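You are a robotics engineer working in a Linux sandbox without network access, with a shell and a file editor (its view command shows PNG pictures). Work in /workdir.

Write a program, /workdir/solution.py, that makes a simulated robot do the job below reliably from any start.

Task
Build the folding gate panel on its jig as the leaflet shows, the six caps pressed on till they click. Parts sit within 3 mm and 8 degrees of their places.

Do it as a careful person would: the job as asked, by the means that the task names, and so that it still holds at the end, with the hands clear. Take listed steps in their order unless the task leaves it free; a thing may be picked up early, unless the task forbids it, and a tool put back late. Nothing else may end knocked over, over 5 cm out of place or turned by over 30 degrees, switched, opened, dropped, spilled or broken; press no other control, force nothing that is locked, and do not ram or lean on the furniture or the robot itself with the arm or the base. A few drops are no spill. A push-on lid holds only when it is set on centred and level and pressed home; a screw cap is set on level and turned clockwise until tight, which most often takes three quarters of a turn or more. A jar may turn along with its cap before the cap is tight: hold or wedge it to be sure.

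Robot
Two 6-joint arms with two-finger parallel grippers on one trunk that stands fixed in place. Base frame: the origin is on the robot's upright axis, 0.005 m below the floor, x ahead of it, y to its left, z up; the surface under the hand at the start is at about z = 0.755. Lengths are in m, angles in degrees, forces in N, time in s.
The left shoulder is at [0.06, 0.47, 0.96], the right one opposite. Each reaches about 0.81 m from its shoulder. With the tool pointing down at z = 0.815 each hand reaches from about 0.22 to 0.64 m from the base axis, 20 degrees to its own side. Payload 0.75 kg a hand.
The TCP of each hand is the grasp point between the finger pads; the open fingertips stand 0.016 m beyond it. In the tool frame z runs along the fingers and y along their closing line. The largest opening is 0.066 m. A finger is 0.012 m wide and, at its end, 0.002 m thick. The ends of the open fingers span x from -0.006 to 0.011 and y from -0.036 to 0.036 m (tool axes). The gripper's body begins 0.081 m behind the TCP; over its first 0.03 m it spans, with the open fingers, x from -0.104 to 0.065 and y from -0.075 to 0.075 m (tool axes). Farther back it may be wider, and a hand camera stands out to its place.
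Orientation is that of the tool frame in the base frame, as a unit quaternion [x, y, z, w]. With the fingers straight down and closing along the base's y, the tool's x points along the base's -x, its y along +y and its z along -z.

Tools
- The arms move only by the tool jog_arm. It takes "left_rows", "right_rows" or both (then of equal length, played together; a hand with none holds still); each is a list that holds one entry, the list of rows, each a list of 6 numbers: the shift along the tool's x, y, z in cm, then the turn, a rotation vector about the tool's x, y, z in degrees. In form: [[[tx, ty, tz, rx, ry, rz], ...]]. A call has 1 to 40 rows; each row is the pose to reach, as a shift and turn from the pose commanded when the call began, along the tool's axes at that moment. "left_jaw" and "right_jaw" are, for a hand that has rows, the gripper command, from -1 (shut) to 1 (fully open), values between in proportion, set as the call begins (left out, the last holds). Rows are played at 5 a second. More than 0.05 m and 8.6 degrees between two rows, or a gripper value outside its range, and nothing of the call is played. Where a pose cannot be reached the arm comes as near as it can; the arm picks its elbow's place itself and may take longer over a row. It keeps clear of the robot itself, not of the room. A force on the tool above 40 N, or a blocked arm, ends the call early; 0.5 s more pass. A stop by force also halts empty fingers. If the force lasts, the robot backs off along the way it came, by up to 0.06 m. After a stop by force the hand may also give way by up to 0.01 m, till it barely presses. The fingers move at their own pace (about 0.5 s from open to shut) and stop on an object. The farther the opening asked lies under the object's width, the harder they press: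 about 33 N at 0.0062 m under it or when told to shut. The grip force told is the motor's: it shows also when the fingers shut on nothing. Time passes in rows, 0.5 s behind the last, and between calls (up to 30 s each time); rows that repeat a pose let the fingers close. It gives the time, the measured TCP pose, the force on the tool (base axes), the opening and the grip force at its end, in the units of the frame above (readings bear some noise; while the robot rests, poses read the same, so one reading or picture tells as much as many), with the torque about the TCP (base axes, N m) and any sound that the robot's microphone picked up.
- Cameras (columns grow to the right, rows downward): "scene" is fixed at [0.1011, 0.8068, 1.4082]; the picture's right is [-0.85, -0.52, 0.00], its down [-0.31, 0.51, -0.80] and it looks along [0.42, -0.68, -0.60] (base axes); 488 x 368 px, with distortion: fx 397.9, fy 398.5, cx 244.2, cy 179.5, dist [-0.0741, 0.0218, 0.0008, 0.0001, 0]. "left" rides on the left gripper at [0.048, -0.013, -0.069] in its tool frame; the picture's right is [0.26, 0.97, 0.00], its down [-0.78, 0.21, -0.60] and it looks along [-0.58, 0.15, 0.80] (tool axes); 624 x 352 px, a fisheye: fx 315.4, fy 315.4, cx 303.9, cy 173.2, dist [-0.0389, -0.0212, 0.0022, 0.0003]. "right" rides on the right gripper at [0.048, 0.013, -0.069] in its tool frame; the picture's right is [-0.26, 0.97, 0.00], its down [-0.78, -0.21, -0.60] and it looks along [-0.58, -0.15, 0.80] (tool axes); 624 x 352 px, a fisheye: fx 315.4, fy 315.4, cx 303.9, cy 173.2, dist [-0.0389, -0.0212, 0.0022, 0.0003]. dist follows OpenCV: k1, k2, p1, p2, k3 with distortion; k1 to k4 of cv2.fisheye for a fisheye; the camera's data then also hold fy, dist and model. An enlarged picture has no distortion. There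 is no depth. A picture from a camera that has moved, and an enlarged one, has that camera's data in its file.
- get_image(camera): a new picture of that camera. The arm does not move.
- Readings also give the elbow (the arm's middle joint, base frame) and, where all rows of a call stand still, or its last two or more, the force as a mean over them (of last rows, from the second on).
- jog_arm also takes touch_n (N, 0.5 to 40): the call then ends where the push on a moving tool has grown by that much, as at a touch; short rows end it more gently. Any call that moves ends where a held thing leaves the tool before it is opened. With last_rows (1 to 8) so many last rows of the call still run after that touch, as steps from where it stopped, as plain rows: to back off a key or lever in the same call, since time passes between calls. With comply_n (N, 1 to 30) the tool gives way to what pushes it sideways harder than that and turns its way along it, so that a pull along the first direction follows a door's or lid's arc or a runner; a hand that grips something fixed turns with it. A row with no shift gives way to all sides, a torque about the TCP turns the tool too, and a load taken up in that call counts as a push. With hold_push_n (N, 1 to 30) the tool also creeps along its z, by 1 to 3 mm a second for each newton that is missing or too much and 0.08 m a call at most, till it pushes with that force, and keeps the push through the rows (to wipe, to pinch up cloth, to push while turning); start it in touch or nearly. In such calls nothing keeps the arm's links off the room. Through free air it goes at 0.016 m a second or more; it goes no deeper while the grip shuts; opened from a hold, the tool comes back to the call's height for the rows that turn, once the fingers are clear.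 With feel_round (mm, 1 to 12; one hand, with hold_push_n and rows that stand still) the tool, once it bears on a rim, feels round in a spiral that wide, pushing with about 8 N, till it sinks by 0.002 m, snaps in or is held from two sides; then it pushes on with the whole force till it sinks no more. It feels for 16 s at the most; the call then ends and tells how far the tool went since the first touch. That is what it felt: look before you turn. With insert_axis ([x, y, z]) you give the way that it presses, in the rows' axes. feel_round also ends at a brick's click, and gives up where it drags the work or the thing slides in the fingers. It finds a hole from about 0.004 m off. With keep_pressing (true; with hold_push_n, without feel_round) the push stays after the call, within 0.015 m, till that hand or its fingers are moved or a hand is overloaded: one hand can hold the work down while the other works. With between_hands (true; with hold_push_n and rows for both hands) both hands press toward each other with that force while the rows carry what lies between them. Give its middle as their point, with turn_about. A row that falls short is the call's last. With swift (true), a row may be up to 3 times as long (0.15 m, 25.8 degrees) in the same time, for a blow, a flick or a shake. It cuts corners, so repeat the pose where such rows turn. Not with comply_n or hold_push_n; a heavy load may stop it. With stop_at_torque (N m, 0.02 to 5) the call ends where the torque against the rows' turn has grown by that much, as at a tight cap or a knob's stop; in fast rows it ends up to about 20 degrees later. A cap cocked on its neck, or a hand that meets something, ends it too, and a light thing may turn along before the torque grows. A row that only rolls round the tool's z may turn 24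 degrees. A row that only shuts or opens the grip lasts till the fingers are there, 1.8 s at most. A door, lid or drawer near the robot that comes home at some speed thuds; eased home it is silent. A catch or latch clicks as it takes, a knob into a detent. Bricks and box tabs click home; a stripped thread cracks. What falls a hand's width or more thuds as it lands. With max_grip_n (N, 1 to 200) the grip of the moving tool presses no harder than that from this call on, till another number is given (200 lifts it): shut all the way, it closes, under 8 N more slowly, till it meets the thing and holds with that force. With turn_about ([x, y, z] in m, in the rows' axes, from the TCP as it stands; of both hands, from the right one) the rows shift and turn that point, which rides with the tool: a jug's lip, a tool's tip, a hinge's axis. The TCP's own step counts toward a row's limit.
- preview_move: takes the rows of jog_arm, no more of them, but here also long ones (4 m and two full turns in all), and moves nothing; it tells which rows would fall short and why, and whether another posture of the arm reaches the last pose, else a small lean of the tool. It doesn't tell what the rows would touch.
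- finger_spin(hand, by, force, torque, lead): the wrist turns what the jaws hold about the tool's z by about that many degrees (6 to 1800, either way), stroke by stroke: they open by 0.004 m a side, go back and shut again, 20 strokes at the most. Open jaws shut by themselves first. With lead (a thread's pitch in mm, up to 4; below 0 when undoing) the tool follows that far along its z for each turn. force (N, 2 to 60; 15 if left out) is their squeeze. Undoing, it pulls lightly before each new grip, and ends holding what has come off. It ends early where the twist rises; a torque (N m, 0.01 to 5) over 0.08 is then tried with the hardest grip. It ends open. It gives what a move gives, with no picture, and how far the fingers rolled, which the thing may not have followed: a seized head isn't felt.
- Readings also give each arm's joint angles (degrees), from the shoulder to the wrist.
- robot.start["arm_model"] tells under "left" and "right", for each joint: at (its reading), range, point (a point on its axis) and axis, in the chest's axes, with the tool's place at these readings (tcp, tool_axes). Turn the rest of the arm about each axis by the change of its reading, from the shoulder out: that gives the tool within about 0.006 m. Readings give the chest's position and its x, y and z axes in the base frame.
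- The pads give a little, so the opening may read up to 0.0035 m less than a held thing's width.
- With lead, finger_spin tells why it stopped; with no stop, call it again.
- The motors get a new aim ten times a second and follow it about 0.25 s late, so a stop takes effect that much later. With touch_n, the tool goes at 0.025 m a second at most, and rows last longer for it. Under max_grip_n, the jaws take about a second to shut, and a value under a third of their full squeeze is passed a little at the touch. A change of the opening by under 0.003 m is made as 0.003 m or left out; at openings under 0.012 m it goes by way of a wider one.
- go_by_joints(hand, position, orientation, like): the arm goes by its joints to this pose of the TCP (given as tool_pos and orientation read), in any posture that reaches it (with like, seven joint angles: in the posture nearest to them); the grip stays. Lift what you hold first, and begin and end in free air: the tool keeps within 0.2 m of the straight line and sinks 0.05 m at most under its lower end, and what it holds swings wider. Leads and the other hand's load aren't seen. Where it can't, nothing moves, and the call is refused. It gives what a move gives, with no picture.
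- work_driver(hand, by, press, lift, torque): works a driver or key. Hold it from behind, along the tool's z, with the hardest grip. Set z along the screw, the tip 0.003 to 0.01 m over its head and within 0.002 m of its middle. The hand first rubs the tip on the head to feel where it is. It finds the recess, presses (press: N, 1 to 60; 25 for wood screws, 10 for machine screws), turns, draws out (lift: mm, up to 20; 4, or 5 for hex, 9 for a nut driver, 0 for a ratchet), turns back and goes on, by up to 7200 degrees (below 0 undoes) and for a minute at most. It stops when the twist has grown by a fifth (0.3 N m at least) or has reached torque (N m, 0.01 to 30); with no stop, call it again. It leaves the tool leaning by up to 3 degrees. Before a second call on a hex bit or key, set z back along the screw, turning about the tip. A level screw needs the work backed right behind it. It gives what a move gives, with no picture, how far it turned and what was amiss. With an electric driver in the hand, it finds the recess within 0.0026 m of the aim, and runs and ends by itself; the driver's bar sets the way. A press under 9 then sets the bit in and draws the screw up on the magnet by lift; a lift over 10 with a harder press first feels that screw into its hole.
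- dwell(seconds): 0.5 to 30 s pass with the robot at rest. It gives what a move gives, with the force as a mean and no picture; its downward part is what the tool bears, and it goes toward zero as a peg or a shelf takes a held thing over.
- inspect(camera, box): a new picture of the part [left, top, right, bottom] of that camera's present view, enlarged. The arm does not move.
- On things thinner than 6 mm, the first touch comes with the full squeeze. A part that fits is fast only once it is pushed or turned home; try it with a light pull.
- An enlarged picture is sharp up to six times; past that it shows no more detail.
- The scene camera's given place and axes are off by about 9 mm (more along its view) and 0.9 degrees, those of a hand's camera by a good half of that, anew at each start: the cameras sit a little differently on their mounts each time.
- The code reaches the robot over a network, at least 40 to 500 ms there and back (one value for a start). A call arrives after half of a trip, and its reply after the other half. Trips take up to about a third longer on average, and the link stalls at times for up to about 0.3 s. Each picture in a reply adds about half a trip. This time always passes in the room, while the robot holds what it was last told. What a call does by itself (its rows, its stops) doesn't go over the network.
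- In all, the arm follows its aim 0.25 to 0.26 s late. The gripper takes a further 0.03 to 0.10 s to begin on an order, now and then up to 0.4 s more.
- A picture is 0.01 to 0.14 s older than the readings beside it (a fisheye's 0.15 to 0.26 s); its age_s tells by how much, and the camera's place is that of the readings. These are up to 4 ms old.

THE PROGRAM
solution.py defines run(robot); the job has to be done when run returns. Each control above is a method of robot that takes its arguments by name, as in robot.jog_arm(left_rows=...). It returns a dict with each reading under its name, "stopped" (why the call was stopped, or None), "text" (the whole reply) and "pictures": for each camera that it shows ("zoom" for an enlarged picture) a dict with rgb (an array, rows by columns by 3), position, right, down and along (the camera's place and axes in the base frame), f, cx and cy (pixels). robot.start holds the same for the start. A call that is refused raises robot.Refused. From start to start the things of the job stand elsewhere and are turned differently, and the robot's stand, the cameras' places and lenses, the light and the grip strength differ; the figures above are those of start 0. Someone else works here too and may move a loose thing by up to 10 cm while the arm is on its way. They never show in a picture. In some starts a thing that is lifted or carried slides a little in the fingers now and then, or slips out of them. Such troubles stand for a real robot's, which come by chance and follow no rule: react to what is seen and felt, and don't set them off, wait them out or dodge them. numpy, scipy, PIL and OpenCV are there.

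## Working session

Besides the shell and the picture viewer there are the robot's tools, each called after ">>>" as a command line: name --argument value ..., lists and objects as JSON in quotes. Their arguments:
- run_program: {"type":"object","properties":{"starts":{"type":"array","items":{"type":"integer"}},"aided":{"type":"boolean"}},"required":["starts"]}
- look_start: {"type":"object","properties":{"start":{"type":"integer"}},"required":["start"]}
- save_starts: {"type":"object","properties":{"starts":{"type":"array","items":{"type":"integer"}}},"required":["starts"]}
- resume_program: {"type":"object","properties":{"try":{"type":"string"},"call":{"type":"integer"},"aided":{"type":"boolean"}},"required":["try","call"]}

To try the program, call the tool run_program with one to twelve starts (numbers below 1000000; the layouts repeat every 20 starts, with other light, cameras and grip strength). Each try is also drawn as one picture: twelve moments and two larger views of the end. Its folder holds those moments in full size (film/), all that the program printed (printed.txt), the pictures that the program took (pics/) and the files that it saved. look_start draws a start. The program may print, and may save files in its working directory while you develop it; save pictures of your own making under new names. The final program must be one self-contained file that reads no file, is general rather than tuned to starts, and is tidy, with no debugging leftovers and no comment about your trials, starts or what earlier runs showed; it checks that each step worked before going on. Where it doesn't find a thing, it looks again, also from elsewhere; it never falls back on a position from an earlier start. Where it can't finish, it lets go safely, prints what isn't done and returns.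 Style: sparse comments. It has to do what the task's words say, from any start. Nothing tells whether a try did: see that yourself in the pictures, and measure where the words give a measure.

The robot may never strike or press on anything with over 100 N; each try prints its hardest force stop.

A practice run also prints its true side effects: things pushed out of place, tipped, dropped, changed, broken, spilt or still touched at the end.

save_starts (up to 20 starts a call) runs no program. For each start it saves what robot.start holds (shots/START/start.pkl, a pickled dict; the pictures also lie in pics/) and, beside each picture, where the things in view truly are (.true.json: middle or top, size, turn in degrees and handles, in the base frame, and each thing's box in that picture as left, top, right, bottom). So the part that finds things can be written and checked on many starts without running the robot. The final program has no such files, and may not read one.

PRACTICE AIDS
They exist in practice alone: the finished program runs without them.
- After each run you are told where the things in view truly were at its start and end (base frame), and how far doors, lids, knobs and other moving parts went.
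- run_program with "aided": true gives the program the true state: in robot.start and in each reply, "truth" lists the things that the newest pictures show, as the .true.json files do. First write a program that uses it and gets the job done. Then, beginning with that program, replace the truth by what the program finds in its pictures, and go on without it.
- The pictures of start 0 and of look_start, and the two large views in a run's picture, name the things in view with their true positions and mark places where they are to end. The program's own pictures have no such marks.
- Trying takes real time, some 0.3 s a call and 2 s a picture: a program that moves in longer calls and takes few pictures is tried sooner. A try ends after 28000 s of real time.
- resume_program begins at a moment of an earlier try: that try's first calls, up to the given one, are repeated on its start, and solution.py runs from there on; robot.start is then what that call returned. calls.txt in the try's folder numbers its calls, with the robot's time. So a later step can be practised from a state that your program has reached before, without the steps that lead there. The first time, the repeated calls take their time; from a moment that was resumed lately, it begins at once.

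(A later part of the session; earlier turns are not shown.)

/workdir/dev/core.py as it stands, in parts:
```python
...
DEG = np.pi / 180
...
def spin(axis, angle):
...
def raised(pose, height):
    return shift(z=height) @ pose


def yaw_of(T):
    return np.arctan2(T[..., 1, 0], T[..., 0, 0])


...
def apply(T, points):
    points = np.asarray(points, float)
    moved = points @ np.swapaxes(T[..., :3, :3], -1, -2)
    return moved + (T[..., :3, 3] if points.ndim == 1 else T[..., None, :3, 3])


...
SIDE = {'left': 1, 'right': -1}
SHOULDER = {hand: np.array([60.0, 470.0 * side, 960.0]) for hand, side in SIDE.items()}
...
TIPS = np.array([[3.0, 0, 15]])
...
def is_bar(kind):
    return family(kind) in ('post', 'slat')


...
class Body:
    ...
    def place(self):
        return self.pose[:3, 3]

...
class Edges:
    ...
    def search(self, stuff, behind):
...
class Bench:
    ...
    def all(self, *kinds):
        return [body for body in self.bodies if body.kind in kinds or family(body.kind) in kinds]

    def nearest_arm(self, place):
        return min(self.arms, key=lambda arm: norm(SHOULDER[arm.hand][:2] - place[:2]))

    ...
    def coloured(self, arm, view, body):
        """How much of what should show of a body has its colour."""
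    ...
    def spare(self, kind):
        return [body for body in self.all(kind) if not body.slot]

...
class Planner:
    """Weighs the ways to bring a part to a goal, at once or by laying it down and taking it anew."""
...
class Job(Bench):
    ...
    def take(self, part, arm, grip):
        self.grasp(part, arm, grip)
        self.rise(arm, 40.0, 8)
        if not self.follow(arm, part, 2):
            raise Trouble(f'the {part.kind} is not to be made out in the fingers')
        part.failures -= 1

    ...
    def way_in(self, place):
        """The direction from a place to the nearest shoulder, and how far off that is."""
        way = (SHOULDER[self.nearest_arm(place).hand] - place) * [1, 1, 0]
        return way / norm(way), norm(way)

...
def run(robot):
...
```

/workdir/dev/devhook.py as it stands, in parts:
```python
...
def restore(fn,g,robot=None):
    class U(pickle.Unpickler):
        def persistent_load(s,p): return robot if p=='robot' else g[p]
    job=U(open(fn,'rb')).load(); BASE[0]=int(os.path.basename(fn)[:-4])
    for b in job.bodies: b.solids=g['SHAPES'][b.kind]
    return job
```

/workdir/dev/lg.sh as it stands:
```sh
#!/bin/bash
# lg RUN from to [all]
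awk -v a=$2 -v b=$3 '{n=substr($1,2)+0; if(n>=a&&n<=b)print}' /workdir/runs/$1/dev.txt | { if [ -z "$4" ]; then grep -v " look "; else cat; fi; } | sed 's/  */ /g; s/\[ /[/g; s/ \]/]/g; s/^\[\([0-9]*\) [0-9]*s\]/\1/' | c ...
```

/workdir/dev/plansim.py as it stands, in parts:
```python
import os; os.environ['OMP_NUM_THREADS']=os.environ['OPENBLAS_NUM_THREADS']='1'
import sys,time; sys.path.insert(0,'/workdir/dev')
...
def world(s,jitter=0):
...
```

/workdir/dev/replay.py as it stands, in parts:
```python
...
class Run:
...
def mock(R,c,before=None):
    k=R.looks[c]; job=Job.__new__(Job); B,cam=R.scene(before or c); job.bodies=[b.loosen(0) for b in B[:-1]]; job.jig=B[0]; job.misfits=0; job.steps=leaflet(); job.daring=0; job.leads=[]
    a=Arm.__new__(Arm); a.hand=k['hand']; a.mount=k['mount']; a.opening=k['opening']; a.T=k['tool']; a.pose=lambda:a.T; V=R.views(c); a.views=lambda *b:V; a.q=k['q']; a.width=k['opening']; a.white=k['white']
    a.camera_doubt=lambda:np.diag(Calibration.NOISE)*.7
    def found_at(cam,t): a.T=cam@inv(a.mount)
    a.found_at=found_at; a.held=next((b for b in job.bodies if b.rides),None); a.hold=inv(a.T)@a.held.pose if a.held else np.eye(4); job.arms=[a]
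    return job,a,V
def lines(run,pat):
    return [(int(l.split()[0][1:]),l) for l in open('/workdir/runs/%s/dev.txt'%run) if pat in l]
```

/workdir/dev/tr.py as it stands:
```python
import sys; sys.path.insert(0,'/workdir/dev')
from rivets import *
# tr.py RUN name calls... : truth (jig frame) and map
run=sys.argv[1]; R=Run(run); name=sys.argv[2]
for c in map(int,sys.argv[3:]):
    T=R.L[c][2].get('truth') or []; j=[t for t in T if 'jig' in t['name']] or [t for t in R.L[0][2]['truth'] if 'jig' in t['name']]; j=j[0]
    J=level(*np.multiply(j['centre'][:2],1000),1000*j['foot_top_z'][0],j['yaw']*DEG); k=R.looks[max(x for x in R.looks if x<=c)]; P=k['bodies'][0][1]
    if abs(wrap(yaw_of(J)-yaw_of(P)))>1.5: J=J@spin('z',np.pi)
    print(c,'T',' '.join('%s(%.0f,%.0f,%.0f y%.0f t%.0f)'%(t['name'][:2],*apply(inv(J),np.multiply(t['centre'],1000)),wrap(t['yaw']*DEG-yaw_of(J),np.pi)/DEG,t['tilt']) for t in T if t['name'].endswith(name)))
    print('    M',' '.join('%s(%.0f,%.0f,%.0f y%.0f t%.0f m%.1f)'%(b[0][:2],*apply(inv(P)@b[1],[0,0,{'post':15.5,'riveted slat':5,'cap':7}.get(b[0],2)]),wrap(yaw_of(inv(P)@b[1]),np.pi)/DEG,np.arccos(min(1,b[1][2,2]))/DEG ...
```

```bash
cd /workdir && cat > /tmp/q.py <<'E'
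import sys; sys.path.insert(0,'/workdir/dev')
from replay import *
import core
for c in (418,658,679,712):
    j=DEV.restore('/workdir/runs/032_start118/cp/%d.pkl'%c,vars(core))
    tray=j.all('post tray')[0]
    print(c,'tray',tray.place,yaw_of(tray.pose)/DEG,'jig',j.jig.place,yaw_of(j.jig.pose)/DEG,'slat tray',j.all('slat tray')[0].place, j.daring)
    for b in j.spare('spacer'): print('   ',b.place,'tray',apply(inv(tray.pose),b.place),'jig',apply(inv(j.jig.pose),b.place),[round(norm((b.place-SHOULDER[h])[:2])) for h in SIDE],b.failures,b.moves)
E
python /tmp/q.py; dev/lg.sh 032_start118 695 720 all | uniq -f1| head -30; python dev/tr.py 032_start118 spacer 707 712
```

```text
418 tray [ 849.05 -307.78  755.  ] -119.88001644975382 jig [ 603.73 -544.21  755.  ] 47.23687292873017 slat tray [ 385.37 -750.75  755.  ] 0.0
    [ 786.1  -357.06  775.  ] tray [ 74.08 -30.03  20.  ] jig [261.23  -6.82  20.  ] [1101, 735] 0 0
    [ 733.95 -327.21  775.  ] tray [ 74.18 -90.13  20.  ] jig [247.73  51.74  20.  ] [1044, 689] 0 0
    [ 837.91 -386.77  775.  ] tray [74.03 29.69 20.  ] jig [274.59 -65.04  20.  ] [1157, 782] 0 0
658 tray [ 849.05 -307.78  755.  ] -119.88001644975382 jig [ 604.32 -543.62  755.  ] 47.35207246188135 slat tray [ 385.37 -750.75  755.  ] 0.0
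    [ 837.91 -386.77  775.  ] tray [74.03 29.69 20.  ] jig [273.62 -65.55  20.  ] [1157, 782] 0 0
679 tray [ 816.86 -296.19  755.  ] -128.74915585280266 jig [ 604.32 -543.62  755.  ] 47.35207246188135 slat tray [ 385.37 -750.75  755.  ] 0.03490658503988659
    [ 841.1  -408.88  775.  ] tray [72.71 89.44 20.  ] jig [259.52 -82.88  20.  ] [1176, 783] 0 0
    [ 794.17 -371.76  775.  ] tray [73.14 29.6  20.  ] jig [255.03 -23.21  20.  ] [1117, 741] 0 0
712 tray [ 816.06 -297.48  755.  ] -128.9676369199915 jig [ 604.32 -543.62  755.  ] 47.35207246188135 slat tray [ 386.34 -751.43  755.  ] 0.03490658503988659
    [ 841.1  -408.88  775.  ] tray [70.86 89.53 20.  ] jig [259.52 -82.88  20.  ] [1176, 783] 0 0
    [ 487.78 -521.25  769.  ] tray [ 380.43 -114.51   14.  ] jig [-62.5  100.87  14.  ] [1080, 431] 0 0
697 look r reach 4 match 821/1007 jig 0.88 0.76 cam [-1.49 -0.01 -0.5 -0.11 0.21 0.1]
697 retry 0.50 0.51 0.95 0.6 0 [-0.6 0.84 -0.11]
697 load 0.95 0.60/38 w 15.0 [0.88 -0.53 -0.11 0.19 0.1 -0.17]
697 guides
700 look r reach 3 match 477/688 jig 0.55 0.55 cam [-0.08 0.1 0.2 0.06 -0.02 0.1]
700 retry 0.66 0.60 0.88 0.6 1 [0.84 -0.39 0.24]
700 load 0.88 0.60/32 w 15.0 [-1.35 0.09 0.26 -0.09 0.14 0.03]
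701 SETTLED [0.83 -1.2 -0.6] play 0.02
702 DOWN 4.7 [0.18 -0.69 0.49] push 0.95
707 look r reach 5 match 892/1138 jig 0.85 0.77 cam [0.03 -0.13 -0.31 -0.06 -0.01 -0.07]
707 retry 0.45 0.43 0.45 0.42 1 [-0.06 -0.05 0.]
707 part 0.45 0.43/76 w 50.1 [-4.67 -0.35 0. 0. 0. 0.]
707 TROUBLE the spacer is not where it should be
712 look r reach 8 match 1050/1204 jig 0.95 0.91 cam [-0.38 -0.3 0.36 -0.14 -0.02 0.1]
712 TROUBLE no arm can bring a spacer to its place
707 T br(125,-84,30 y8 t0) br(-126,84,30 y45 t0) br(-63,101,16 y62 t0) br(261,-82,22 y4 t0)
    M sp(-126,84,30 y-47 t0 m1.0) sp(125,-85,30 y-47 t0 m1.0) sp(260,-83,22 y-47 t0 m0.0) sp(-67,100,16 y0 t0 m0.4)
712 T br(125,-84,30 y8 t0) br(-126,84,30 y45 t0) br(-63,101,16 y62 t0) br(261,-82,22 y4 t0)
    M sp(-126,84,30 y-47 t0 m0.0) sp(125,-85,30 y-47 t0 m0.0) sp(260,-83,22 y-47 t0 m0.0)
```

View /workdir/runs/032_start118/film.png

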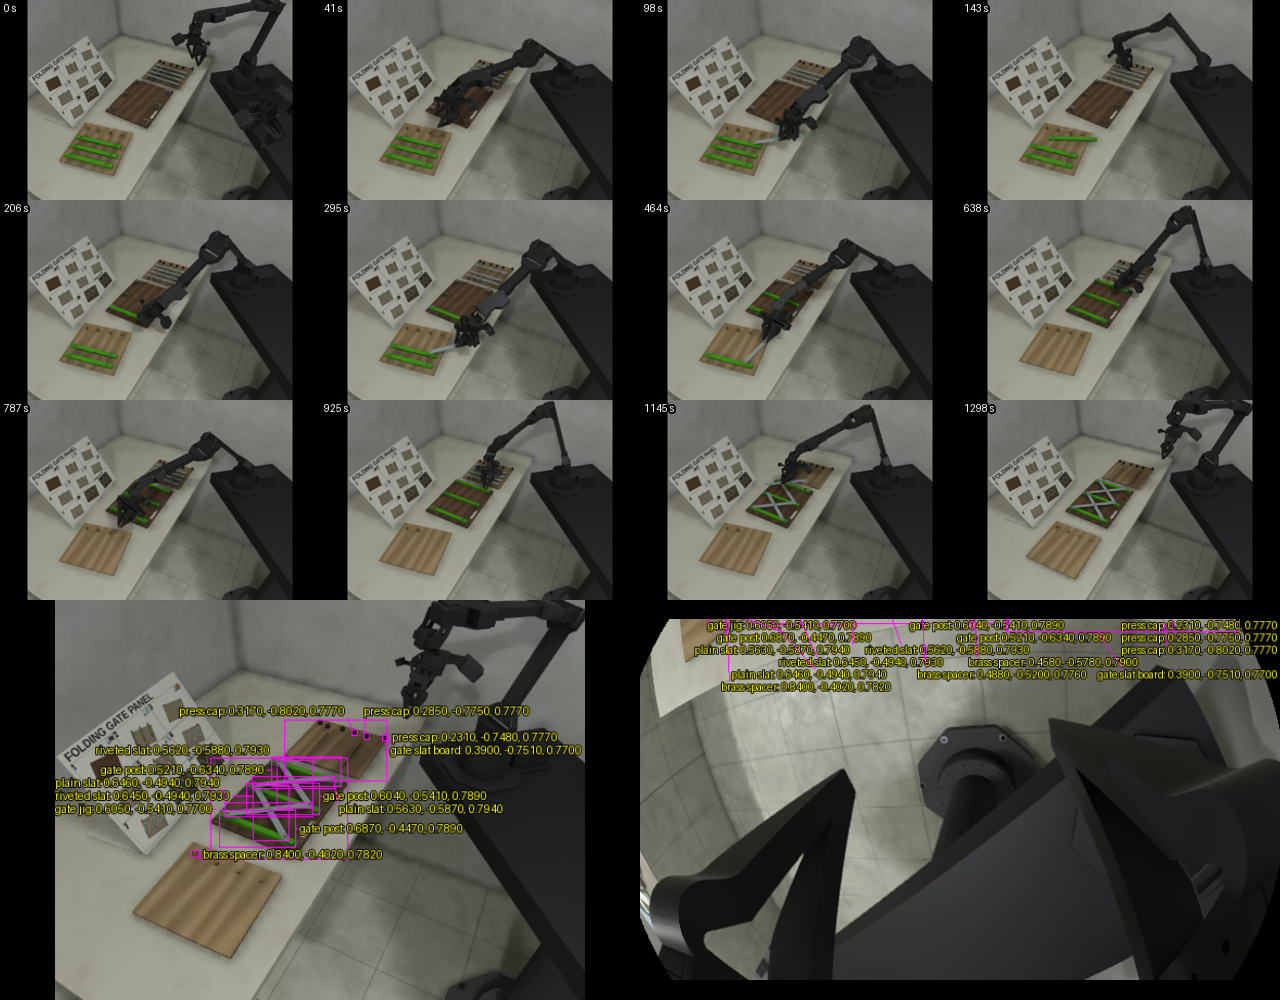

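```bash
cd /workdir && cat > /tmp/q.py <<'E'
import sys; sys.path.insert(0,'/workdir/dev')
from plansim import *
import core,glob
j=DEV.restore('/workdir/runs/032_start118/cp/712.pkl',vars(core))
b=j.spare('spacer')[1]
print(Planner(j,b).take.min()); b.pose=raised(b.pose,.5); print(Planner(j,b).take.min())
for s in sorted(int(os.path.basename(d)) for d in glob.glob('/workdir/shots/*') if os.path.basename(d).isdigit()):
    try: j=world(s)
    except Exception as e: print(s,'?'); continue
    r=sorted(round(j.way_in(b.place)[1]) for b in j.all('spacer'))
    if r[-1]>700:
        t=j.all('post tray')[0]
        print(s,r,'jig in tray',apply(inv(t.pose),j.jig.place)[:2].round(),'shoulder',apply(inv(t.pose),SHOULDER[j.nearest_arm(t.place).hand])[:2].round(),'far pin',round(max(j.way_in(apply(j.jig.pose,[x,y,0]))[1] for x in(-125,125) for y in(-85,85))))
E
python /tmp/q.py
```

```text
inf
0.38851891445694287
1 [566, 611, 658, 707] jig in tray [330. -91.] shoulder [ 466. -499.] far pin 571
4 [581, 638, 696, 733] jig in tray [325.  58.] shoulder [ -97. -645.] far pin 650
21 [566, 611, 658, 707] jig in tray [330. -91.] shoulder [ 466. -499.] far pin 571
25 [659, 697, 738, 782] jig in tray [315. -17.] shoulder [ 595. -494.] far pin 698
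36 [605, 651, 699, 749] jig in tray [314.  32.] shoulder [ 477. -542.] far pin 717
41 [566, 611, 658, 707] jig in tray [330. -91.] shoulder [ 466. -499.] far pin 571
45 [659, 697, 738, 782] jig in tray [315. -17.] shoulder [ 595. -494.] far pin 698
5001 ?
5006 [678, 699, 726, 756] jig in tray [329. 123.] shoulder [ 716. -311.] far pin 704
numpy/_core/fromnumeric.py:3860: RuntimeWarning: Mean of empty slice.
  return _methods._mean(a, axis=axis, dtype=dtype,
numpy/_core/_methods.py:144: RuntimeWarning: invalid value encountered in scalar divide
  ret = ret.dtype.type(ret / rcount)
```

```bash
cd /workdir && cat src/b_vis.py | sed -n 1,175p
```

```text
# ---------------------------------------------------------------- vision

WIDE, MEDIUM, NARROW = [0, 0, 624, 352], [60, 0, 548, 352], [128, 0, 480, 346]


def tint(rgb):
    total = rgb.sum(-1) + 24
    return np.stack([1.3 * (rgb[..., 0] - rgb[..., 1]) / total, (rgb[..., 1] - rgb[..., 2]) / total,
                     0.09 * np.log(total)], -1)


def white_of(rgb):
    """The colour of the table top: the bright, pale part of the picture."""
    pixels = rgb[::4, ::4].reshape(-1, 3).astype(float)
    pale = pixels[(np.ptp(pixels, axis=1) < 0.25 * pixels.max(1)) & (pixels.max(1) > 60)]
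    if len(pale) < 100:
        return COLOURS[TABLE]
    return np.median(pale[pale.sum(1) >= np.percentile(pale.sum(1), 30)], axis=0)


class View:
    """An enlarged, and so undistorted, picture of a hand camera."""

    def __init__(self, picture, white):
        self.f, self.centre = picture['f'], np.array([picture['cx'], picture['cy']]) - 0.5
        self.image = cv2.GaussianBlur((picture['rgb'] * (COLOURS[TABLE] / white)).astype(np.float32), (0, 0), 0.7)
        self.size = np.array(self.image.shape[1::-1])

    def pixels(self, points):
        return points[..., :2] / np.maximum(points[..., 2:], 1e-3) * self.f + self.centre

    def rays(self, pixels):
        rays = np.c_[(pixels - self.centre) / self.f, np.ones(len(pixels))]
        return rays / norm(rays, axis=1)[:, None]

    def shows(self, pixels):
        return ((pixels > 4) & (pixels < self.size - 5)).all(-1)

    def colours(self, pixels):
        pixels = np.clip(pixels, -1e4, 1e4).astype(np.float32)
        return cv2.remap(self.image, pixels[..., 0], pixels[..., 1], cv2.INTER_LINEAR,
                         borderMode=cv2.BORDER_REPLICATE)


def cast(bodies, camera, rays):
    """Depth, stuff and body index that each ray meets first."""
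    depth, stuff, owner = np.full(len(rays), 1e4), np.full(len(rays), TABLE), np.full(len(rays), -1)
    for index, body in enumerate(bodies):
        seen = inv(body.pose) @ camera
        local = rays @ seen[:3, :3].T
        for solid in body.solids:
            t = solid.hit(seen[:3, 3], local)
            first = t < depth
            depth[first], stuff[first], owner[first] = t[first], solid.stuff, index
    return depth, stuff, owner


def outline_points(bodies, camera, view):
    """Points along all outlines. Columns: place, direction, body index, stuff, end of the body (0 on long sides)."""
    rows = [np.zeros((0, 9))]
    for index, body in enumerate(bodies):
        seen = inv(camera) @ body.pose
        eye = inv(seen)[:3, 3]
        for solid in body.solids:
            if not solid.traced:
                continue
            a, b = solid.outline(eye)
            if solid.stuff in (STEEL, BRASS) and not body.toppled:
                # Upright metal faces mirror what lies around them, so only their upper edges show.
                upper = np.minimum(a[:, 2], b[:, 2]) > solid.middle[2]
                a, b = a[upper], b[upper]
            length = norm(b - a, axis=1)
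            end = np.sign(a[:, 1] + b[:, 1]) * (length < 20)
            a, b = apply(seen, a), apply(seen, b)
            steps = length * view.f / np.maximum((a[:, 2] + b[:, 2]) / 2, 60)
            steps /= np.where(length > 20, np.clip(steps.sum() / 120, 3, 9), 2.5)
            steps = np.minimum(steps, length / np.where(length > 20, 2, 0.4)) + 1e-9
            run = np.r_[0, np.cumsum(steps)]
            at = np.arange(0.5, run[-1])
            k = np.searchsorted(run, at) - 1
            along = b[k] - a[k]
            rows.append(np.c_[a[k] + along * ((at - run[k]) / steps[k])[:, None], along,
                              np.tile([index, solid.stuff], (len(k), 1)), end[k]])
    rows = np.concatenate(rows)
    return rows[(rows[:, 2] > 15) & view.shows(view.pixels(rows[:, :3]))]


class Edges:
    """The visible outline points of the map in one view, with the picture's edges across each."""

    def __init__(self, bodies, camera, view, reach, traced):
        rows = outline_points(bodies[:traced], camera, view)
        pixels, distance = view.pixels(rows[:, :3]), norm(rows[:, :3], axis=1)
        along = view.pixels(rows[:, :3] + 1e-3 * rows[:, 3:6]) - pixels
        normal = along[:, ::-1] * [1, -1] / (norm(along, axis=1)[:, None] + 1e-12)
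        both = view.rays(np.r_[pixels - 0.7 * normal, pixels + 0.7 * normal])
        depth, stuff, owner = [x.reshape(2, -1) for x in cast(bodies, camera, both)]
        own = (owner == rows[:, 6]) & (stuff == rows[:, 7]) & (abs(depth - distance) < 20)
        normal[own[1]] *= -1
        behind = np.where(own[1], stuff[0], stuff[1])
        keep = ((own[0] ^ own[1]) & (behind != rows[:, 7]) & (behind != UNSEEN)
                & (np.where(own[1], depth[0], depth[1]) > distance - 2))
        self.view, self.pixels, self.normal = view, pixels[keep], normal[keep]
        self.points, self.owner, self.end = rows[keep, :3], rows[keep, 6].astype(int), rows[keep, 8]
        if keep.any():
            self.reach = max(3.0, reach * view.f / np.median(self.points[:, 2]))
            self.search(rows[keep, 7].astype(int), behind[keep])

    def search(self, stuff, behind):
        step = max(1.0, self.reach / 20)
        count = np.ceil(self.reach / step) + 3
        offsets = np.arange(-count, count + 1) * step
        line = self.pixels[:, None] + self.normal[:, None] * offsets[:, None]
        beside = (self.normal[:, ::-1] * [1.5, -1.5])[:, None]
        colours = sum(self.view.colours(line + k * beside) for k in (-1, 0, 1)) / 3
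        sharp = norm(colours[:, 2:] - colours[:, :-2], axis=-1)
        a, b, c = sharp[:, 1:-3], sharp[:, 2:-2], sharp[:, 3:-1]
        peak = (b >= a) & (b > c)
        self.offsets = offsets[3:-3] + step * np.where(peak, 0.5 * (a - c) / np.minimum(a - 2 * b + c, -1e-6), 0)
        tints = tint(colours)

        def score(inside):
            contrast = tint(COLOURS[behind]) - tint(inside)
            g = (tints * (contrast / np.maximum((contrast ** 2).sum(1), 0.04 ** 2)[:, None])[:, None]).sum(-1)
            broad, fine = (g[:, 6:] + g[:, 5:-1] - g[:, 1:-5] - g[:, :-6]) / 2, g[:, 4:-2] - g[:, 2:-4]
            return np.where(peak & (broad > 0.25), np.sqrt(np.clip(broad, 0, 1.2) * np.clip(fine, 0, 1)), 0)
        self.scores = np.maximum(score(COLOURS[stuff]), 0.7 * score(GLARING[stuff]))

    def linearise(self, bodies, camera, camera_doubt):
        """Sets how far each point moves across its edge for each doubt of the camera and the bodies."""
        P = self.points
        g = np.c_[self.normal, -(self.normal * P[:, :2]).sum(1) / P[:, 2]] * self.view.f / P[:, 2:]
        still = ~np.array([body.rides for body in bodies])[self.owner]
        columns = [-(np.c_[g, np.cross(P, g)] * still[:, None]) @ camera_doubt]
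        for index, body in enumerate(bodies):
            mine, back = self.owner == index, inv(body.pose) @ camera
            local = g[mine] @ back[:3, :3].T
            columns.append(np.zeros((len(P), body.doubt.shape[1])))
            columns[-1][mine] = np.c_[local, np.cross(apply(back, P[mine]), local)] @ body.doubt
        # Blur and bevels make a whole outline look a little wider or narrower, which must not pass for depth.
        swelling = (self.owner[:, None] == np.arange(len(bodies))) * (0.1 + 0.06 * self.view.f / P[:, 2:])
        self.slopes = np.hstack(columns + [swelling])

    def choose(self, change, spread):
        miss = self.offsets - (self.slopes @ change)[:, None]
        weights = self.scores * np.exp(-miss ** 2 / (2 * spread ** 2))
        best = np.arange(len(miss)), weights.argmax(1)
        allowed = np.maximum(1.5, 0.4 * self.view.f / self.points[:, 2])
        self.found = (weights[best] > 0.1) & (abs(miss[best]) < allowed)
        return self.offsets[best], weights[best] / spread ** 2


def judge(body, end, found, *normal):
    """Sets the share of a body's outline that was found: in all, and at its worse end or in its worst direction."""
    body.edges, body.match = len(found), found.sum() / max(len(found), 1)
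    if body.kind == 'jig':
        normal = np.array(normal)
        shares = np.linalg.solve(normal @ normal.T + 10 * np.eye(2), (normal * found) @ normal.T + 6 * np.eye(2))
        body.detail = np.linalg.eigvals(shares).real.min()
    else:
        body.detail = min((found[end == e].sum() + 1.2) / (np.sum(end == e) + 2) for e in (-1, 1))


def fit(bodies, camera, camera_doubt, views, reach, traced=None):
    """Moves the camera and the bodies, within their doubts, till the outlines lie on the pictures' edges."""
    first_camera, first_poses = camera, [body.pose for body in bodies]
    ends = np.cumsum([camera_doubt.shape[1]] + [body.doubt.shape[1] for body in bodies])
    state, change = np.zeros((2, ends[-1] + len(bodies)))
    for radius in np.geomspace(reach, 1.2, max(2, int(np.ceil(np.log(reach / 1.2) / np.log(2.3))) + 1)):
        sets = [e for e in (Edges(bodies, camera, view, radius, traced) for view in views) if len(e.points)]
        for edges in sets:
            edges.linearise(bodies, camera, camera_doubt)
        change[:ends[-1]] = 0
```

```bash
cd /workdir && cat > /tmp/q.py <<'E'
import os; os.environ['OMP_NUM_THREADS']=os.environ['OPENBLAS_NUM_THREADS']='1'
import sys; sys.path.insert(0,'/workdir/dev')
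from replay import *
import glob,multiprocessing
def one(run):
    R=Run(run); out=[]; done=lines(run,'DONE'); G=lines(run,'guides')
    for c,l in done:
        if 'cap' not in l and 'plain' not in l: continue
        pins=eval(l[l.index('(('):]); g=max(x for x,_ in G if x<c)
        job,a,V=mock(R,g); J=job.jig.pose
        for p in pins:
            P=apply(J,[125*p[0],85*p[1],0])
            for b in job.all('spacer'):
                if norm((b.place-P)[:2])<8 and (b.place[2]>755+14.5+16)==('cap' in l):
                    out.append('%s%.2f/%d c%.2f,%.2f'%(l.split()[3][0],b.match,b.edges,job.coloured(a,V[0],b),job.coloured(a,V[1],b)))
    return run[9:]+' '+' | '.join(out)
print('\n'.join(multiprocessing.Pool(2).map(one,[os.path.basename(d) for d in sorted(glob.glob('/workdir/runs/03[0-2]*'))],1)))
E
python /tmp/q.py
```

```text
20 p1.00/3 c0.35,0.00 | p0.00/0 c0.00,0.00 | c0.73/60 c0.66,0.91 | c0.76/54 c0.46,0.90
22 p0.00/3 c0.09,0.00 | p0.00/0 c0.00,0.00 | c0.00/0 c0.00,0.00 | c0.89/54 c0.79,0.96
24 p0.75/4 c0.43,0.00 | p1.00/3 c0.01,0.00 | c0.75/56 c0.53,0.90 | c0.86/49 c0.45,0.89
25 p0.00/0 c0.00,0.00 | p0.85/13 c0.54,0.86
3 
35 p0.33/3 c0.09,0.00 | p0.00/0 c0.00,0.00 | c0.84/58 c0.60,0.89 | c0.85/47 c0.54,0.90
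37 p0.40/5 c0.57,0.00 | p0.00/0 c0.00,0.00 | c0.74/47 c0.74,0.90 | c0.50/52 c0.62,0.92
9 p0.33/3 c0.65,0.00 | p0.82/11 c0.44,0.87 | c0.70/37 c0.54,0.88 | c0.67/58 c0.81,0.94
11 p0.00/0 c0.00,0.00 | p0.00/1 c0.00,0.00 | c0.77/52 c0.56,0.93 | c0.00/0 c0.00,0.00
13 p1.00/3 c0.26,0.00 | p0.00/0 c0.00,0.00 | c0.00/0 c0.00,0.00 | c0.93/28 c0.24,0.75
15 p0.00/2 c0.00,0.00 | p0.00/0 c0.00,0.00 | c0.85/46 c0.35,0.82 | c0.78/55 c0.73,0.93
2 p0.00/3 c0.01,0.00 | p0.00/2 c0.05,0.00 | c0.00/0 c0.00,0.00 | c0.73/51 c0.52,0.90
25 p0.00/0 c0.00,0.00 | p0.00/0 c0.00,0.00 | c0.62/40 c0.24,0.81 | c0.73/52 c0.38,0.89
36 p0.71/7 c0.23,0.88 | p0.00/0 c0.00,0.00 | c0.97/40 c0.44,0.87 | c0.35/43 c0.73,0.89
5006 p0.60/5 c0.09,0.63
8 p0.00/3 c0.26,0.00 | p0.70/10 c0.01,0.71 | c0.79/53 c0.64,0.95 | c0.73/59 c0.63,0.93
100 p0.00/2 c0.00,0.00 | p0.50/6 c0.16,0.54 | c0.81/59 c0.71,0.95 | c0.27/64 c0.00,0.00
101 p0.58/12 c0.18,0.73 | p0.00/1 c0.00,0.00 | c0.25/57 c0.31,0.62 | c0.66/56 c0.40,0.89
104 p0.00/0 c0.00,0.00 | p0.00/0 c0.00,0.00 | c0.79/52 c0.66,0.94 | c0.90/49 c0.40,0.90
105 p0.33/6 c0.02,0.45 | p0.00/0 c0.00,0.00 | c0.33/3 c0.00,0.09 | c0.75/56 c0.55,0.92
106 p0.00/2 c0.02,0.00 | p0.00/0 c0.00,0.00
107 p0.00/0 c0.01,0.00 | p0.75/4 c0.60,0.00 | c0.77/47 c0.49,0.88 | c0.77/47 c0.66,0.95
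110 p1.00/3 c0.37,0.88 | p0.00/1 c0.01,0.00 | c0.86/7 c0.01,0.24 | c0.88/48 c0.48,0.89
112 p0.40/5 c0.31,0.00 | p1.00/1 c0.20,0.00 | c0.50/2 c0.01,0.20 | c0.89/53 c0.63,0.94
114 p0.86/7 c0.69,0.00 | p0.67/3 c0.40,0.00 | c0.65/57 c0.73,0.91 | c0.77/43 c0.74,0.95
116 p0.00/0 c0.00,0.00 | p0.67/9 c0.02,0.55 | c0.77/48 c0.73,0.95 | c0.75/51 c0.66,0.89
117 p0.00/0 c0.00,0.00 | p0.25/4 c0.00,0.01 | c0.64/50 c0.59,0.87 | c0.81/57 c0.68,0.93
118 p0.00/2 c0.15,0.00 | p0.80/5 c0.16,0.69
```

```bash
cd /workdir && cat > /tmp/q.py <<'E'
import sys; sys.path.insert(0,'/workdir/dev')
from replay import *
import glob,os,collections
H=collections.defaultdict(list)
for d in sorted(glob.glob('/workdir/runs/03[0-2]*')):
    run=os.path.basename(d); R=Run(run); done=lines(run,'DONE')
    t=[c for c,l in done if 'plain' in l]
    if len(t)<2: continue
    bad=[]
    for c,k in R.looks.items():
        if c>t[1]:
            for b in k['bodies']:
                if is_bar(b[0]) and b[3]>80:
                    H[b[0]].append(b[4])
                    if b[4]<0.35: bad.append('%d:%s%.2f/%d j%.2f'%(c,b[0][:2],b[4],b[3],k['bodies'][0][4]))
    if bad: print(run,len(bad),*bad[:5])
    th=[l.split()[0] for c,l in lines(run,'thud')]
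    if th: print('   thud',run,*th)
for k,v in H.items(): print(k,len(v),np.percentile(v,[.1,1,5,50]))
E
python /tmp/q.py; W=150 dev/lg.sh 032_start106 470 560 | grep -v "retry\|guides" | head -70
```

```text
030_start37 1 821:po0.35/84 j0.46
030_start9 1 674:pl0.13/87 j0.22
032_start100 1 917:ri0.23/82 j0.46
   thud 032_start100 [758
032_start112 1 692:ri0.26/84 j0.37
032_start116 1 477:ri0.26/82 j0.49
032_start117 2 643:po0.13/87 j0.76 882:po0.31/121 j0.66
riveted slat 891 [0.25 0.51 0.61 0.89]
plain slat 825 [0.37 0.55 0.67 0.91]
post 1063 [0.32 0.54 0.64 0.86]
470 SETTLED [0.67 0.06 0.75] play 0.00
471 DOWN 2.8 [-0.94 -0.82 0.81] push 0.03
476 part 0.99 0.97/89 w 50.0 [0.05 1.38 0. 0. 0. 0.]
476 PLAN spacer right tilt 40 off 3 cost 1.96 
482 part 1.00 0.97/64 w 50.3 [0.2 0.2 0. 0. 0. 0.]
485 part 1.00 0.98/88 w 28.3 [-0.04 -0.02 0. 0. 0. 0.]
490 TAKE miss [0.27 0.78 0.69] push 1.93 lift 3.67
494 load 0.94 0.85/72 w 14.9 [0.51 -0.73 2.52 0.5 0.02 0.01]
498 load 0.93 0.85/73 w 14.9 [-0.56 0.25 -2.27 0.82 0.28 -0.02]
501 load 0.99 0.96/72 w 14.9 [0.02 -0.06 -0.03 -0.03 -0. 0.]
503 SETTLED [0.14 0.23 0.53] play 0.17
504 DOWN 11.5 [0.82 0.63 1.54] push 0.4
505 DOWN 5.0 [3.62 3.07 6.81] push 2.74
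507 load 0.97 0.94/72 w 14.9 [-0.08 0.01 0.08 -0.1 0. -0.]
507 SEEN [3.27 3.42 -0.67]
511 load 0.77 0.57/69 w 14.9 [0.04 -0.08 0.02 -0.06 -0. -0.]
512 SETTLED [-0.03 -0.21 -0.46] play 0.00
513 DOWN 11.5 [0.21 0.16 1.16] push 0.66
514 DOWN 5.0 [1.27 0.65 5.51] push 3.97
516 load 0.81 0.64/73 w 14.9 [0.11 -0.04 0.04 -0.06 -0. -0.]
516 SEEN [1.13 0.72 -2.12]
520 load 0.80 0.59/70 w 14.6 [0.11 -0.07 -0.12 -0.1 -0.01 0.]
525 SETTLED [-0.25 0.81 0.22] play 0.18
526 DOWN 11.5 [1.27 0.77 2.8] push 0.78
527 DOWN 5.0 [3.29 2.14 8.05] push 2.74
529 load 0.98 0.91/71 w 14.7 [0.38 -1.29 2.51 -24.34 -0.24 -0.07]
529 SEEN [2.3 1.37 2.66]
530 TROUBLE the right arm cannot reach there
535 TROUBLE the spacer cannot be set down as it is held
540 PLAN spacer right tilt 45 off 3 cost 8.89 
543 part 0.82 0.52/38 w 49.7 [-0.76 -0.25 0. 0. 0. 0.]
546 part 0.62 0.55/60 w 21.7 [-1.89 -3.67 13.5 0. 0. 0.]
551 TAKE miss [-0.57 -0.65 0.68] push -0.37 lift 2.04
552 TROUBLE the fingers missed the spacer
559 PLAN spacer right tilt 45 off 3 cost 2.98 
```

View /tmp/l.png

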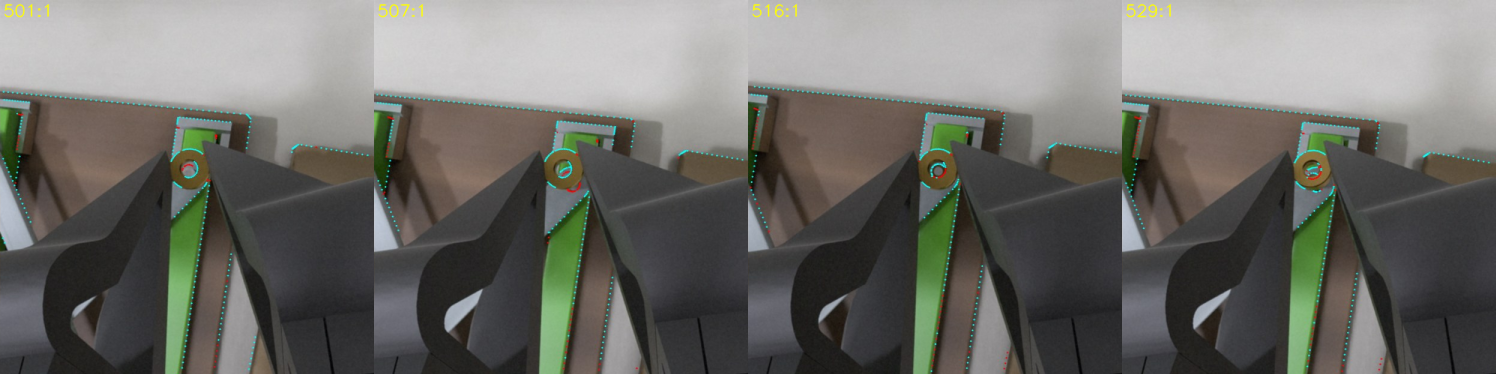

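```bash
cd /workdir && cat > dev/ins.py <<'E'
import sys; sys.path.insert(0,'/workdir/dev')
from replay import *
import glob,os,re,collections
def nums(l): return np.array([float(x) for x in re.search(r'\] .*?\[(.*?)\]',l).group(1).split()]).reshape(-1,3)
rows=[]
for d in sorted(glob.glob('/workdir/runs/'+sys.argv[1]+'*')):
    run=os.path.basename(d); R=Run(run); kind=None; cur=None
    for l in open(d+'/dev.txt'):
        if not l.startswith('['): continue
        c=int(l.split()[0][1:])
        if 'PLAN' in l: kind=l.split()[3]; n=0; rest='rest' in l
        elif 'SETTLED' in l: cur=[nums(l)]
        elif 'DOWN' in l and cur is not None: cur.append(nums(l))
        elif 'SEEN' in l and cur and not rest:
            q=R.looks[c]['q']; Z=spin('z',-q[0])[:3,:3]; hand=R.looks[c]['hand']; r=norm((apply(R.looks[c]['tool'],TIPS[0])-SHOULDER[hand])[:2])
            rows.append((run[9:],c,kind,n,r,[x.mean(0)@Z.T for x in cur],nums(l).mean(0)@Z.T,nums(l)[:,2].max())); n+=1; cur=None
np.set_printoptions(precision=1)
for kind in ('post','spacer','riveted','plain','cap'):
    for lo,hi in((0,500),(500,620),(620,900)):
        S=[x for x in rows if x[2]==kind and x[3]==0 and lo<=x[4]<hi and len(x[5])>1]
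        if not S: continue
        ok=[x[7]<-2.4 for x in S]; A=np.array([x[5][1] for x in S]); B=np.array([x[5][0] for x in S])
        print(kind,lo,'%d/%d'%(sum(ok),len(ok)),'settled',B.mean(0),'down1',A.mean(0),A.std(0))
for x in rows:
    if x[2] in sys.argv[2:] and x[7]>-2.4: print(x[:4],round(x[4]),*x[5][:2],x[6])
E
python dev/ins.py '03[0-2]' spacer cap
```

```text
post 0 12/17 settled [-0.2  0.2 -0.9] down1 [-0.3  0.1 -0.6] [0.6 0.5 0.8]
post 500 23/42 settled [ 0.   0.  -0.6] down1 [0.3 0.2 0.3] [0.6 0.6 0.8]
post 620 17/25 settled [ 0.2  0.1 -0.2] down1 [ 0.3 -0.1  0.1] [0.5 0.7 1.2]
spacer 0 22/22 settled [ 0.1 -0.1 -0.3] down1 [ 0.2 -0.1  0.1] [0.4 0.3 1.1]
spacer 500 32/37 settled [ 0.1  0.  -0.3] down1 [ 0.4 -0.1  0.7] [0.7 0.5 0.9]
spacer 620 30/43 settled [ 0.1 -0.1 -0.1] down1 [ 0.5 -0.1  0.9] [0.6 0.3 1.3]
riveted 0 5/5 settled [-0.8  0.5 -0.9] down1 [-0.1  0.  -0.3] [0.5 0.4 0.3]
riveted 500 25/31 settled [ 0.  -0.  -0.6] down1 [ 0.4 -0.   0.1] [0.7 0.4 0.6]
riveted 620 21/22 settled [ 0.  -0.  -0.7] down1 [ 0.4 -0.1  0.4] [1.  0.4 1.6]
plain 0 5/5 settled [ 0.  -0.1 -0.2] down1 [-0.  -0.1 -0. ] [0.5 0.3 1.1]
plain 500 27/28 settled [-0.1  0.1 -0.5] down1 [0.2 0.1 0.2] [0.7 0.3 1. ]
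plain 620 25/27 settled [-0.1  0.1 -0.7] down1 [ 0.3 -0.   0. ] [0.6 0.3 1. ]
cap 0 26/27 settled [ 0.  -0.  -0.3] down1 [0.3 0.1 0.1] [0.6 0.4 0.6]
cap 500 48/52 settled [ 0.1  0.  -0. ] down1 [ 0.3 -0.1  0.6] [0.5 0.4 0.8]
cap 620 50/61 settled [ 0.1 -0.1 -0.1] down1 [ 0.6 -0.1  0.9] [0.8 0.5 1.5]
('20', 776, 'cap', 0) 734 [-0.4  0.7 -0.6] [-0.1  0.6  0.4] [ 2.4  0.7 -2. ]
('20', 792, 'cap', 1) 733 [0.9 0.  1.2] [2.1 0.3 1.1] [ 1.9  0.7 -1.3]
('22', 333, 'spacer', 0) 605 [-0.   0.1 -0.2] [ 2.  -0.5  1.6] [ 3.1 -0.7 -2. ]
('37', 728, 'cap', 0) 634 [ 0.3 -0.7  0.4] [ 0.4 -0.4  1.7] [ 2.1 -0.6 -1.8]
('37', 798, 'cap', 0) 621 [ 0.7 -0.4  0.4] [ 2.1 -0.5  2.9] [ 1.8 -1.1 -2.1]
('9', 188, 'spacer', 0) 703 [ 0.5 -0.3 -0.2] [ 1.2 -0.2  0.5] [ 4.  -1.3 -0.1]
('9', 231, 'spacer', 0) 621 [ 0.4 -0.1  1. ] [ 1.6 -0.1  2.2] [ 2.5 -1.2 -1.4]
('9', 587, 'cap', 0) 740 [-0.3 -0.8 -1.1] [ 2.2 -1.   3.4] [ 3.7 -1.1  0.7]
('9', 598, 'cap', 1) 738 [ 0.7 -0.2  1.1] [ 1.8 -0.1  3.7] [-1.9  0.4 -2.2]
('9', 608, 'cap', 2) 745 [ 0.4  0.  -0.7] [1.  0.  2.6] [4.1 1.9 0.6]
('11', 532, 'spacer', 0) 726 [0.3 0.2 0. ] [0.4 0.5 2.8] [ 2.2 -0.2 -2.2]
('13', 226, 'spacer', 0) 636 [ 0.4 -0.5  0.5] [ 0.9 -0.8  1. ] [ 1.4 -0.2 -2. ]
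('13', 723, 'cap', 0) 720 [ 0.5 -0.4 -0.1] [ 0.8 -0.4 -0.2] [ 3.2 -0.2 -2. ]
('15', 475, 'spacer', 0) 724 [ 0.1 -0.2  0.1] [0.8 0.3 1.9] [1.5 0.5 0. ]
('15', 584, 'cap', 0) 690 [0.5 0.3 0.4] [0.6 0.2 0.7] [ 2.9  1.4 -1. ]
('15', 612, 'cap', 2) 689 [-0.5 -0.1 -0.1] [1.4 1.  3.6] [1.6 1.4 1.7]
('15', 661, 'cap', 0) 719 [ 0.1 -0.5 -0.7] [ 0.8 -0.4  0.9] [ 2.7 -0.  -1.9]
('15', 708, 'cap', 0) 682 [-0.  -0.2 -1.1] [ 0.5 -0.1  0.8] [ 3.5 -1.1 -1.3]
('15', 755, 'cap', 0) 597 [ 0.  -0.3  0. ] [1.3 0.4 1.2] [ 1.5  0.1 -1.6]
('2', 358, 'spacer', 0) 565 [ 0.3 -0.5 -0.2] [ 1.1 -0.2 -0.1] [ 1.2 -0.4 -1.6]
('2', 672, 'spacer', 0) 685 [ 0.6 -0.3  0.2] [ 1.3 -0.4  4.1] [ 4.7 -1.1  0.8]
('25', 590, 'spacer', 0) 699 [-0.2  0.8 -1.3] [ 1.1 -0.1  1.5] [ 3.8 -1.4  0. ]
('25', 601, 'spacer', 1) 698 [ 0.4 -0.5 -0.2] [ 1.1 -0.7  1.6] [ 3.5 -1.  -0.8]
('25', 612, 'spacer', 2) 697 [0.6 0.1 0.7] [0.7 0.1 0.6] [ 1.9 -0.3 -1.6]
('36', 500, 'spacer', 0) 686 [ 0.3  0.1 -0.3] [ 0.9 -0.1  2.1] [ 2.1 -0.8 -1.7]
('36', 562, 'spacer', 0) 591 [0.5 0.4 0.8] [2.4 0.1 0.9] [ 2.7 -0.2 -2.4]
('8', 796, 'cap', 0) 437 [ 0.2  0.1 -0.1] [ 1.5 -0.6  1.1] [ 1.3 -0.3 -1.2]
('100', 798, 'cap', 0) 727 [-0.1  0.   0. ] [ 1.5 -0.4  1.8] [ 2.1  0.4 -0.8]
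('105', 567, 'spacer', 0) 692 [-0.3 -0.2 -1.4] [ 1.2 -0.4  2.7] [ 2.2 -0.5 -0.4]
('105', 576, 'spacer', 1) 693 [ 0.2 -0.5  1.2] [ 1.8 -0.7  2. ] [ 4.2 -0.4  0.6]
('105', 698, 'cap', 0) 688 [0.3 0.  0.8] [ 0.1  0.  -0.2] [ 2.2 -0.1 -2.1]
('105', 851, 'cap', 0) 521 [-0.2  0.6 -0.2] [ 0.2 -0.6  0.2] [ 1.1  0.3 -2. ]
('106', 507, 'spacer', 0) 716 [0.3 0.1 0.5] [ 1.  -0.   1.5] [ 4.7  0.7 -0.7]
('106', 516, 'spacer', 1) 712 [-0.2 -0.1 -0.5] [ 0.3 -0.   1.2] [ 1.3 -0.1 -2.1]
('106', 529, 'spacer', 2) 715 [0.3 0.8 0.2] [ 1.5 -0.2  2.8] [ 2.7 -0.3  2.7]
('107', 204, 'spacer', 0) 704 [ 0.2 -0.5  0.7] [0.  0.1 0.5] [ 1.7 -0.5 -2.2]
('110', 575, 'spacer', 0) 678 [-0.4 -0.3 -1. ] [1.3 0.4 2.3] [2.4 0.1 0.4]
('112', 210, 'spacer', 0) 618 [ 0.5 -0.2  0. ] [ 1.2 -0.5  1.3] [ 3.9 -2.5  0.7]
('112', 525, 'spacer', 0) 691 [-0.1  0.1  0.5] [ 1.1 -0.1  1.9] [ 2.1  0.2 -1.9]
('116', 572, 'cap', 0) 508 [ 0.4  0.2 -0.9] [0.3 0.3 0.6] [ 1.3  0.5 -2. ]
('117', 612, 'spacer', 0) 547 [ 0.2 -0.6 -0.2] [1.2 0.  1. ] [ 2.  -0.3 -1.6]
('117', 658, 'cap', 0) 720 [ 0.3 -0.2  0.3] [ 1.6 -0.3  4. ] [ 2.5  0.5 -0.6]
('117', 750, 'cap', 0) 619 [ 0.   0.  -0.2] [-0.2  0.   0.1] [ 2.5  0.9 -2.2]
```

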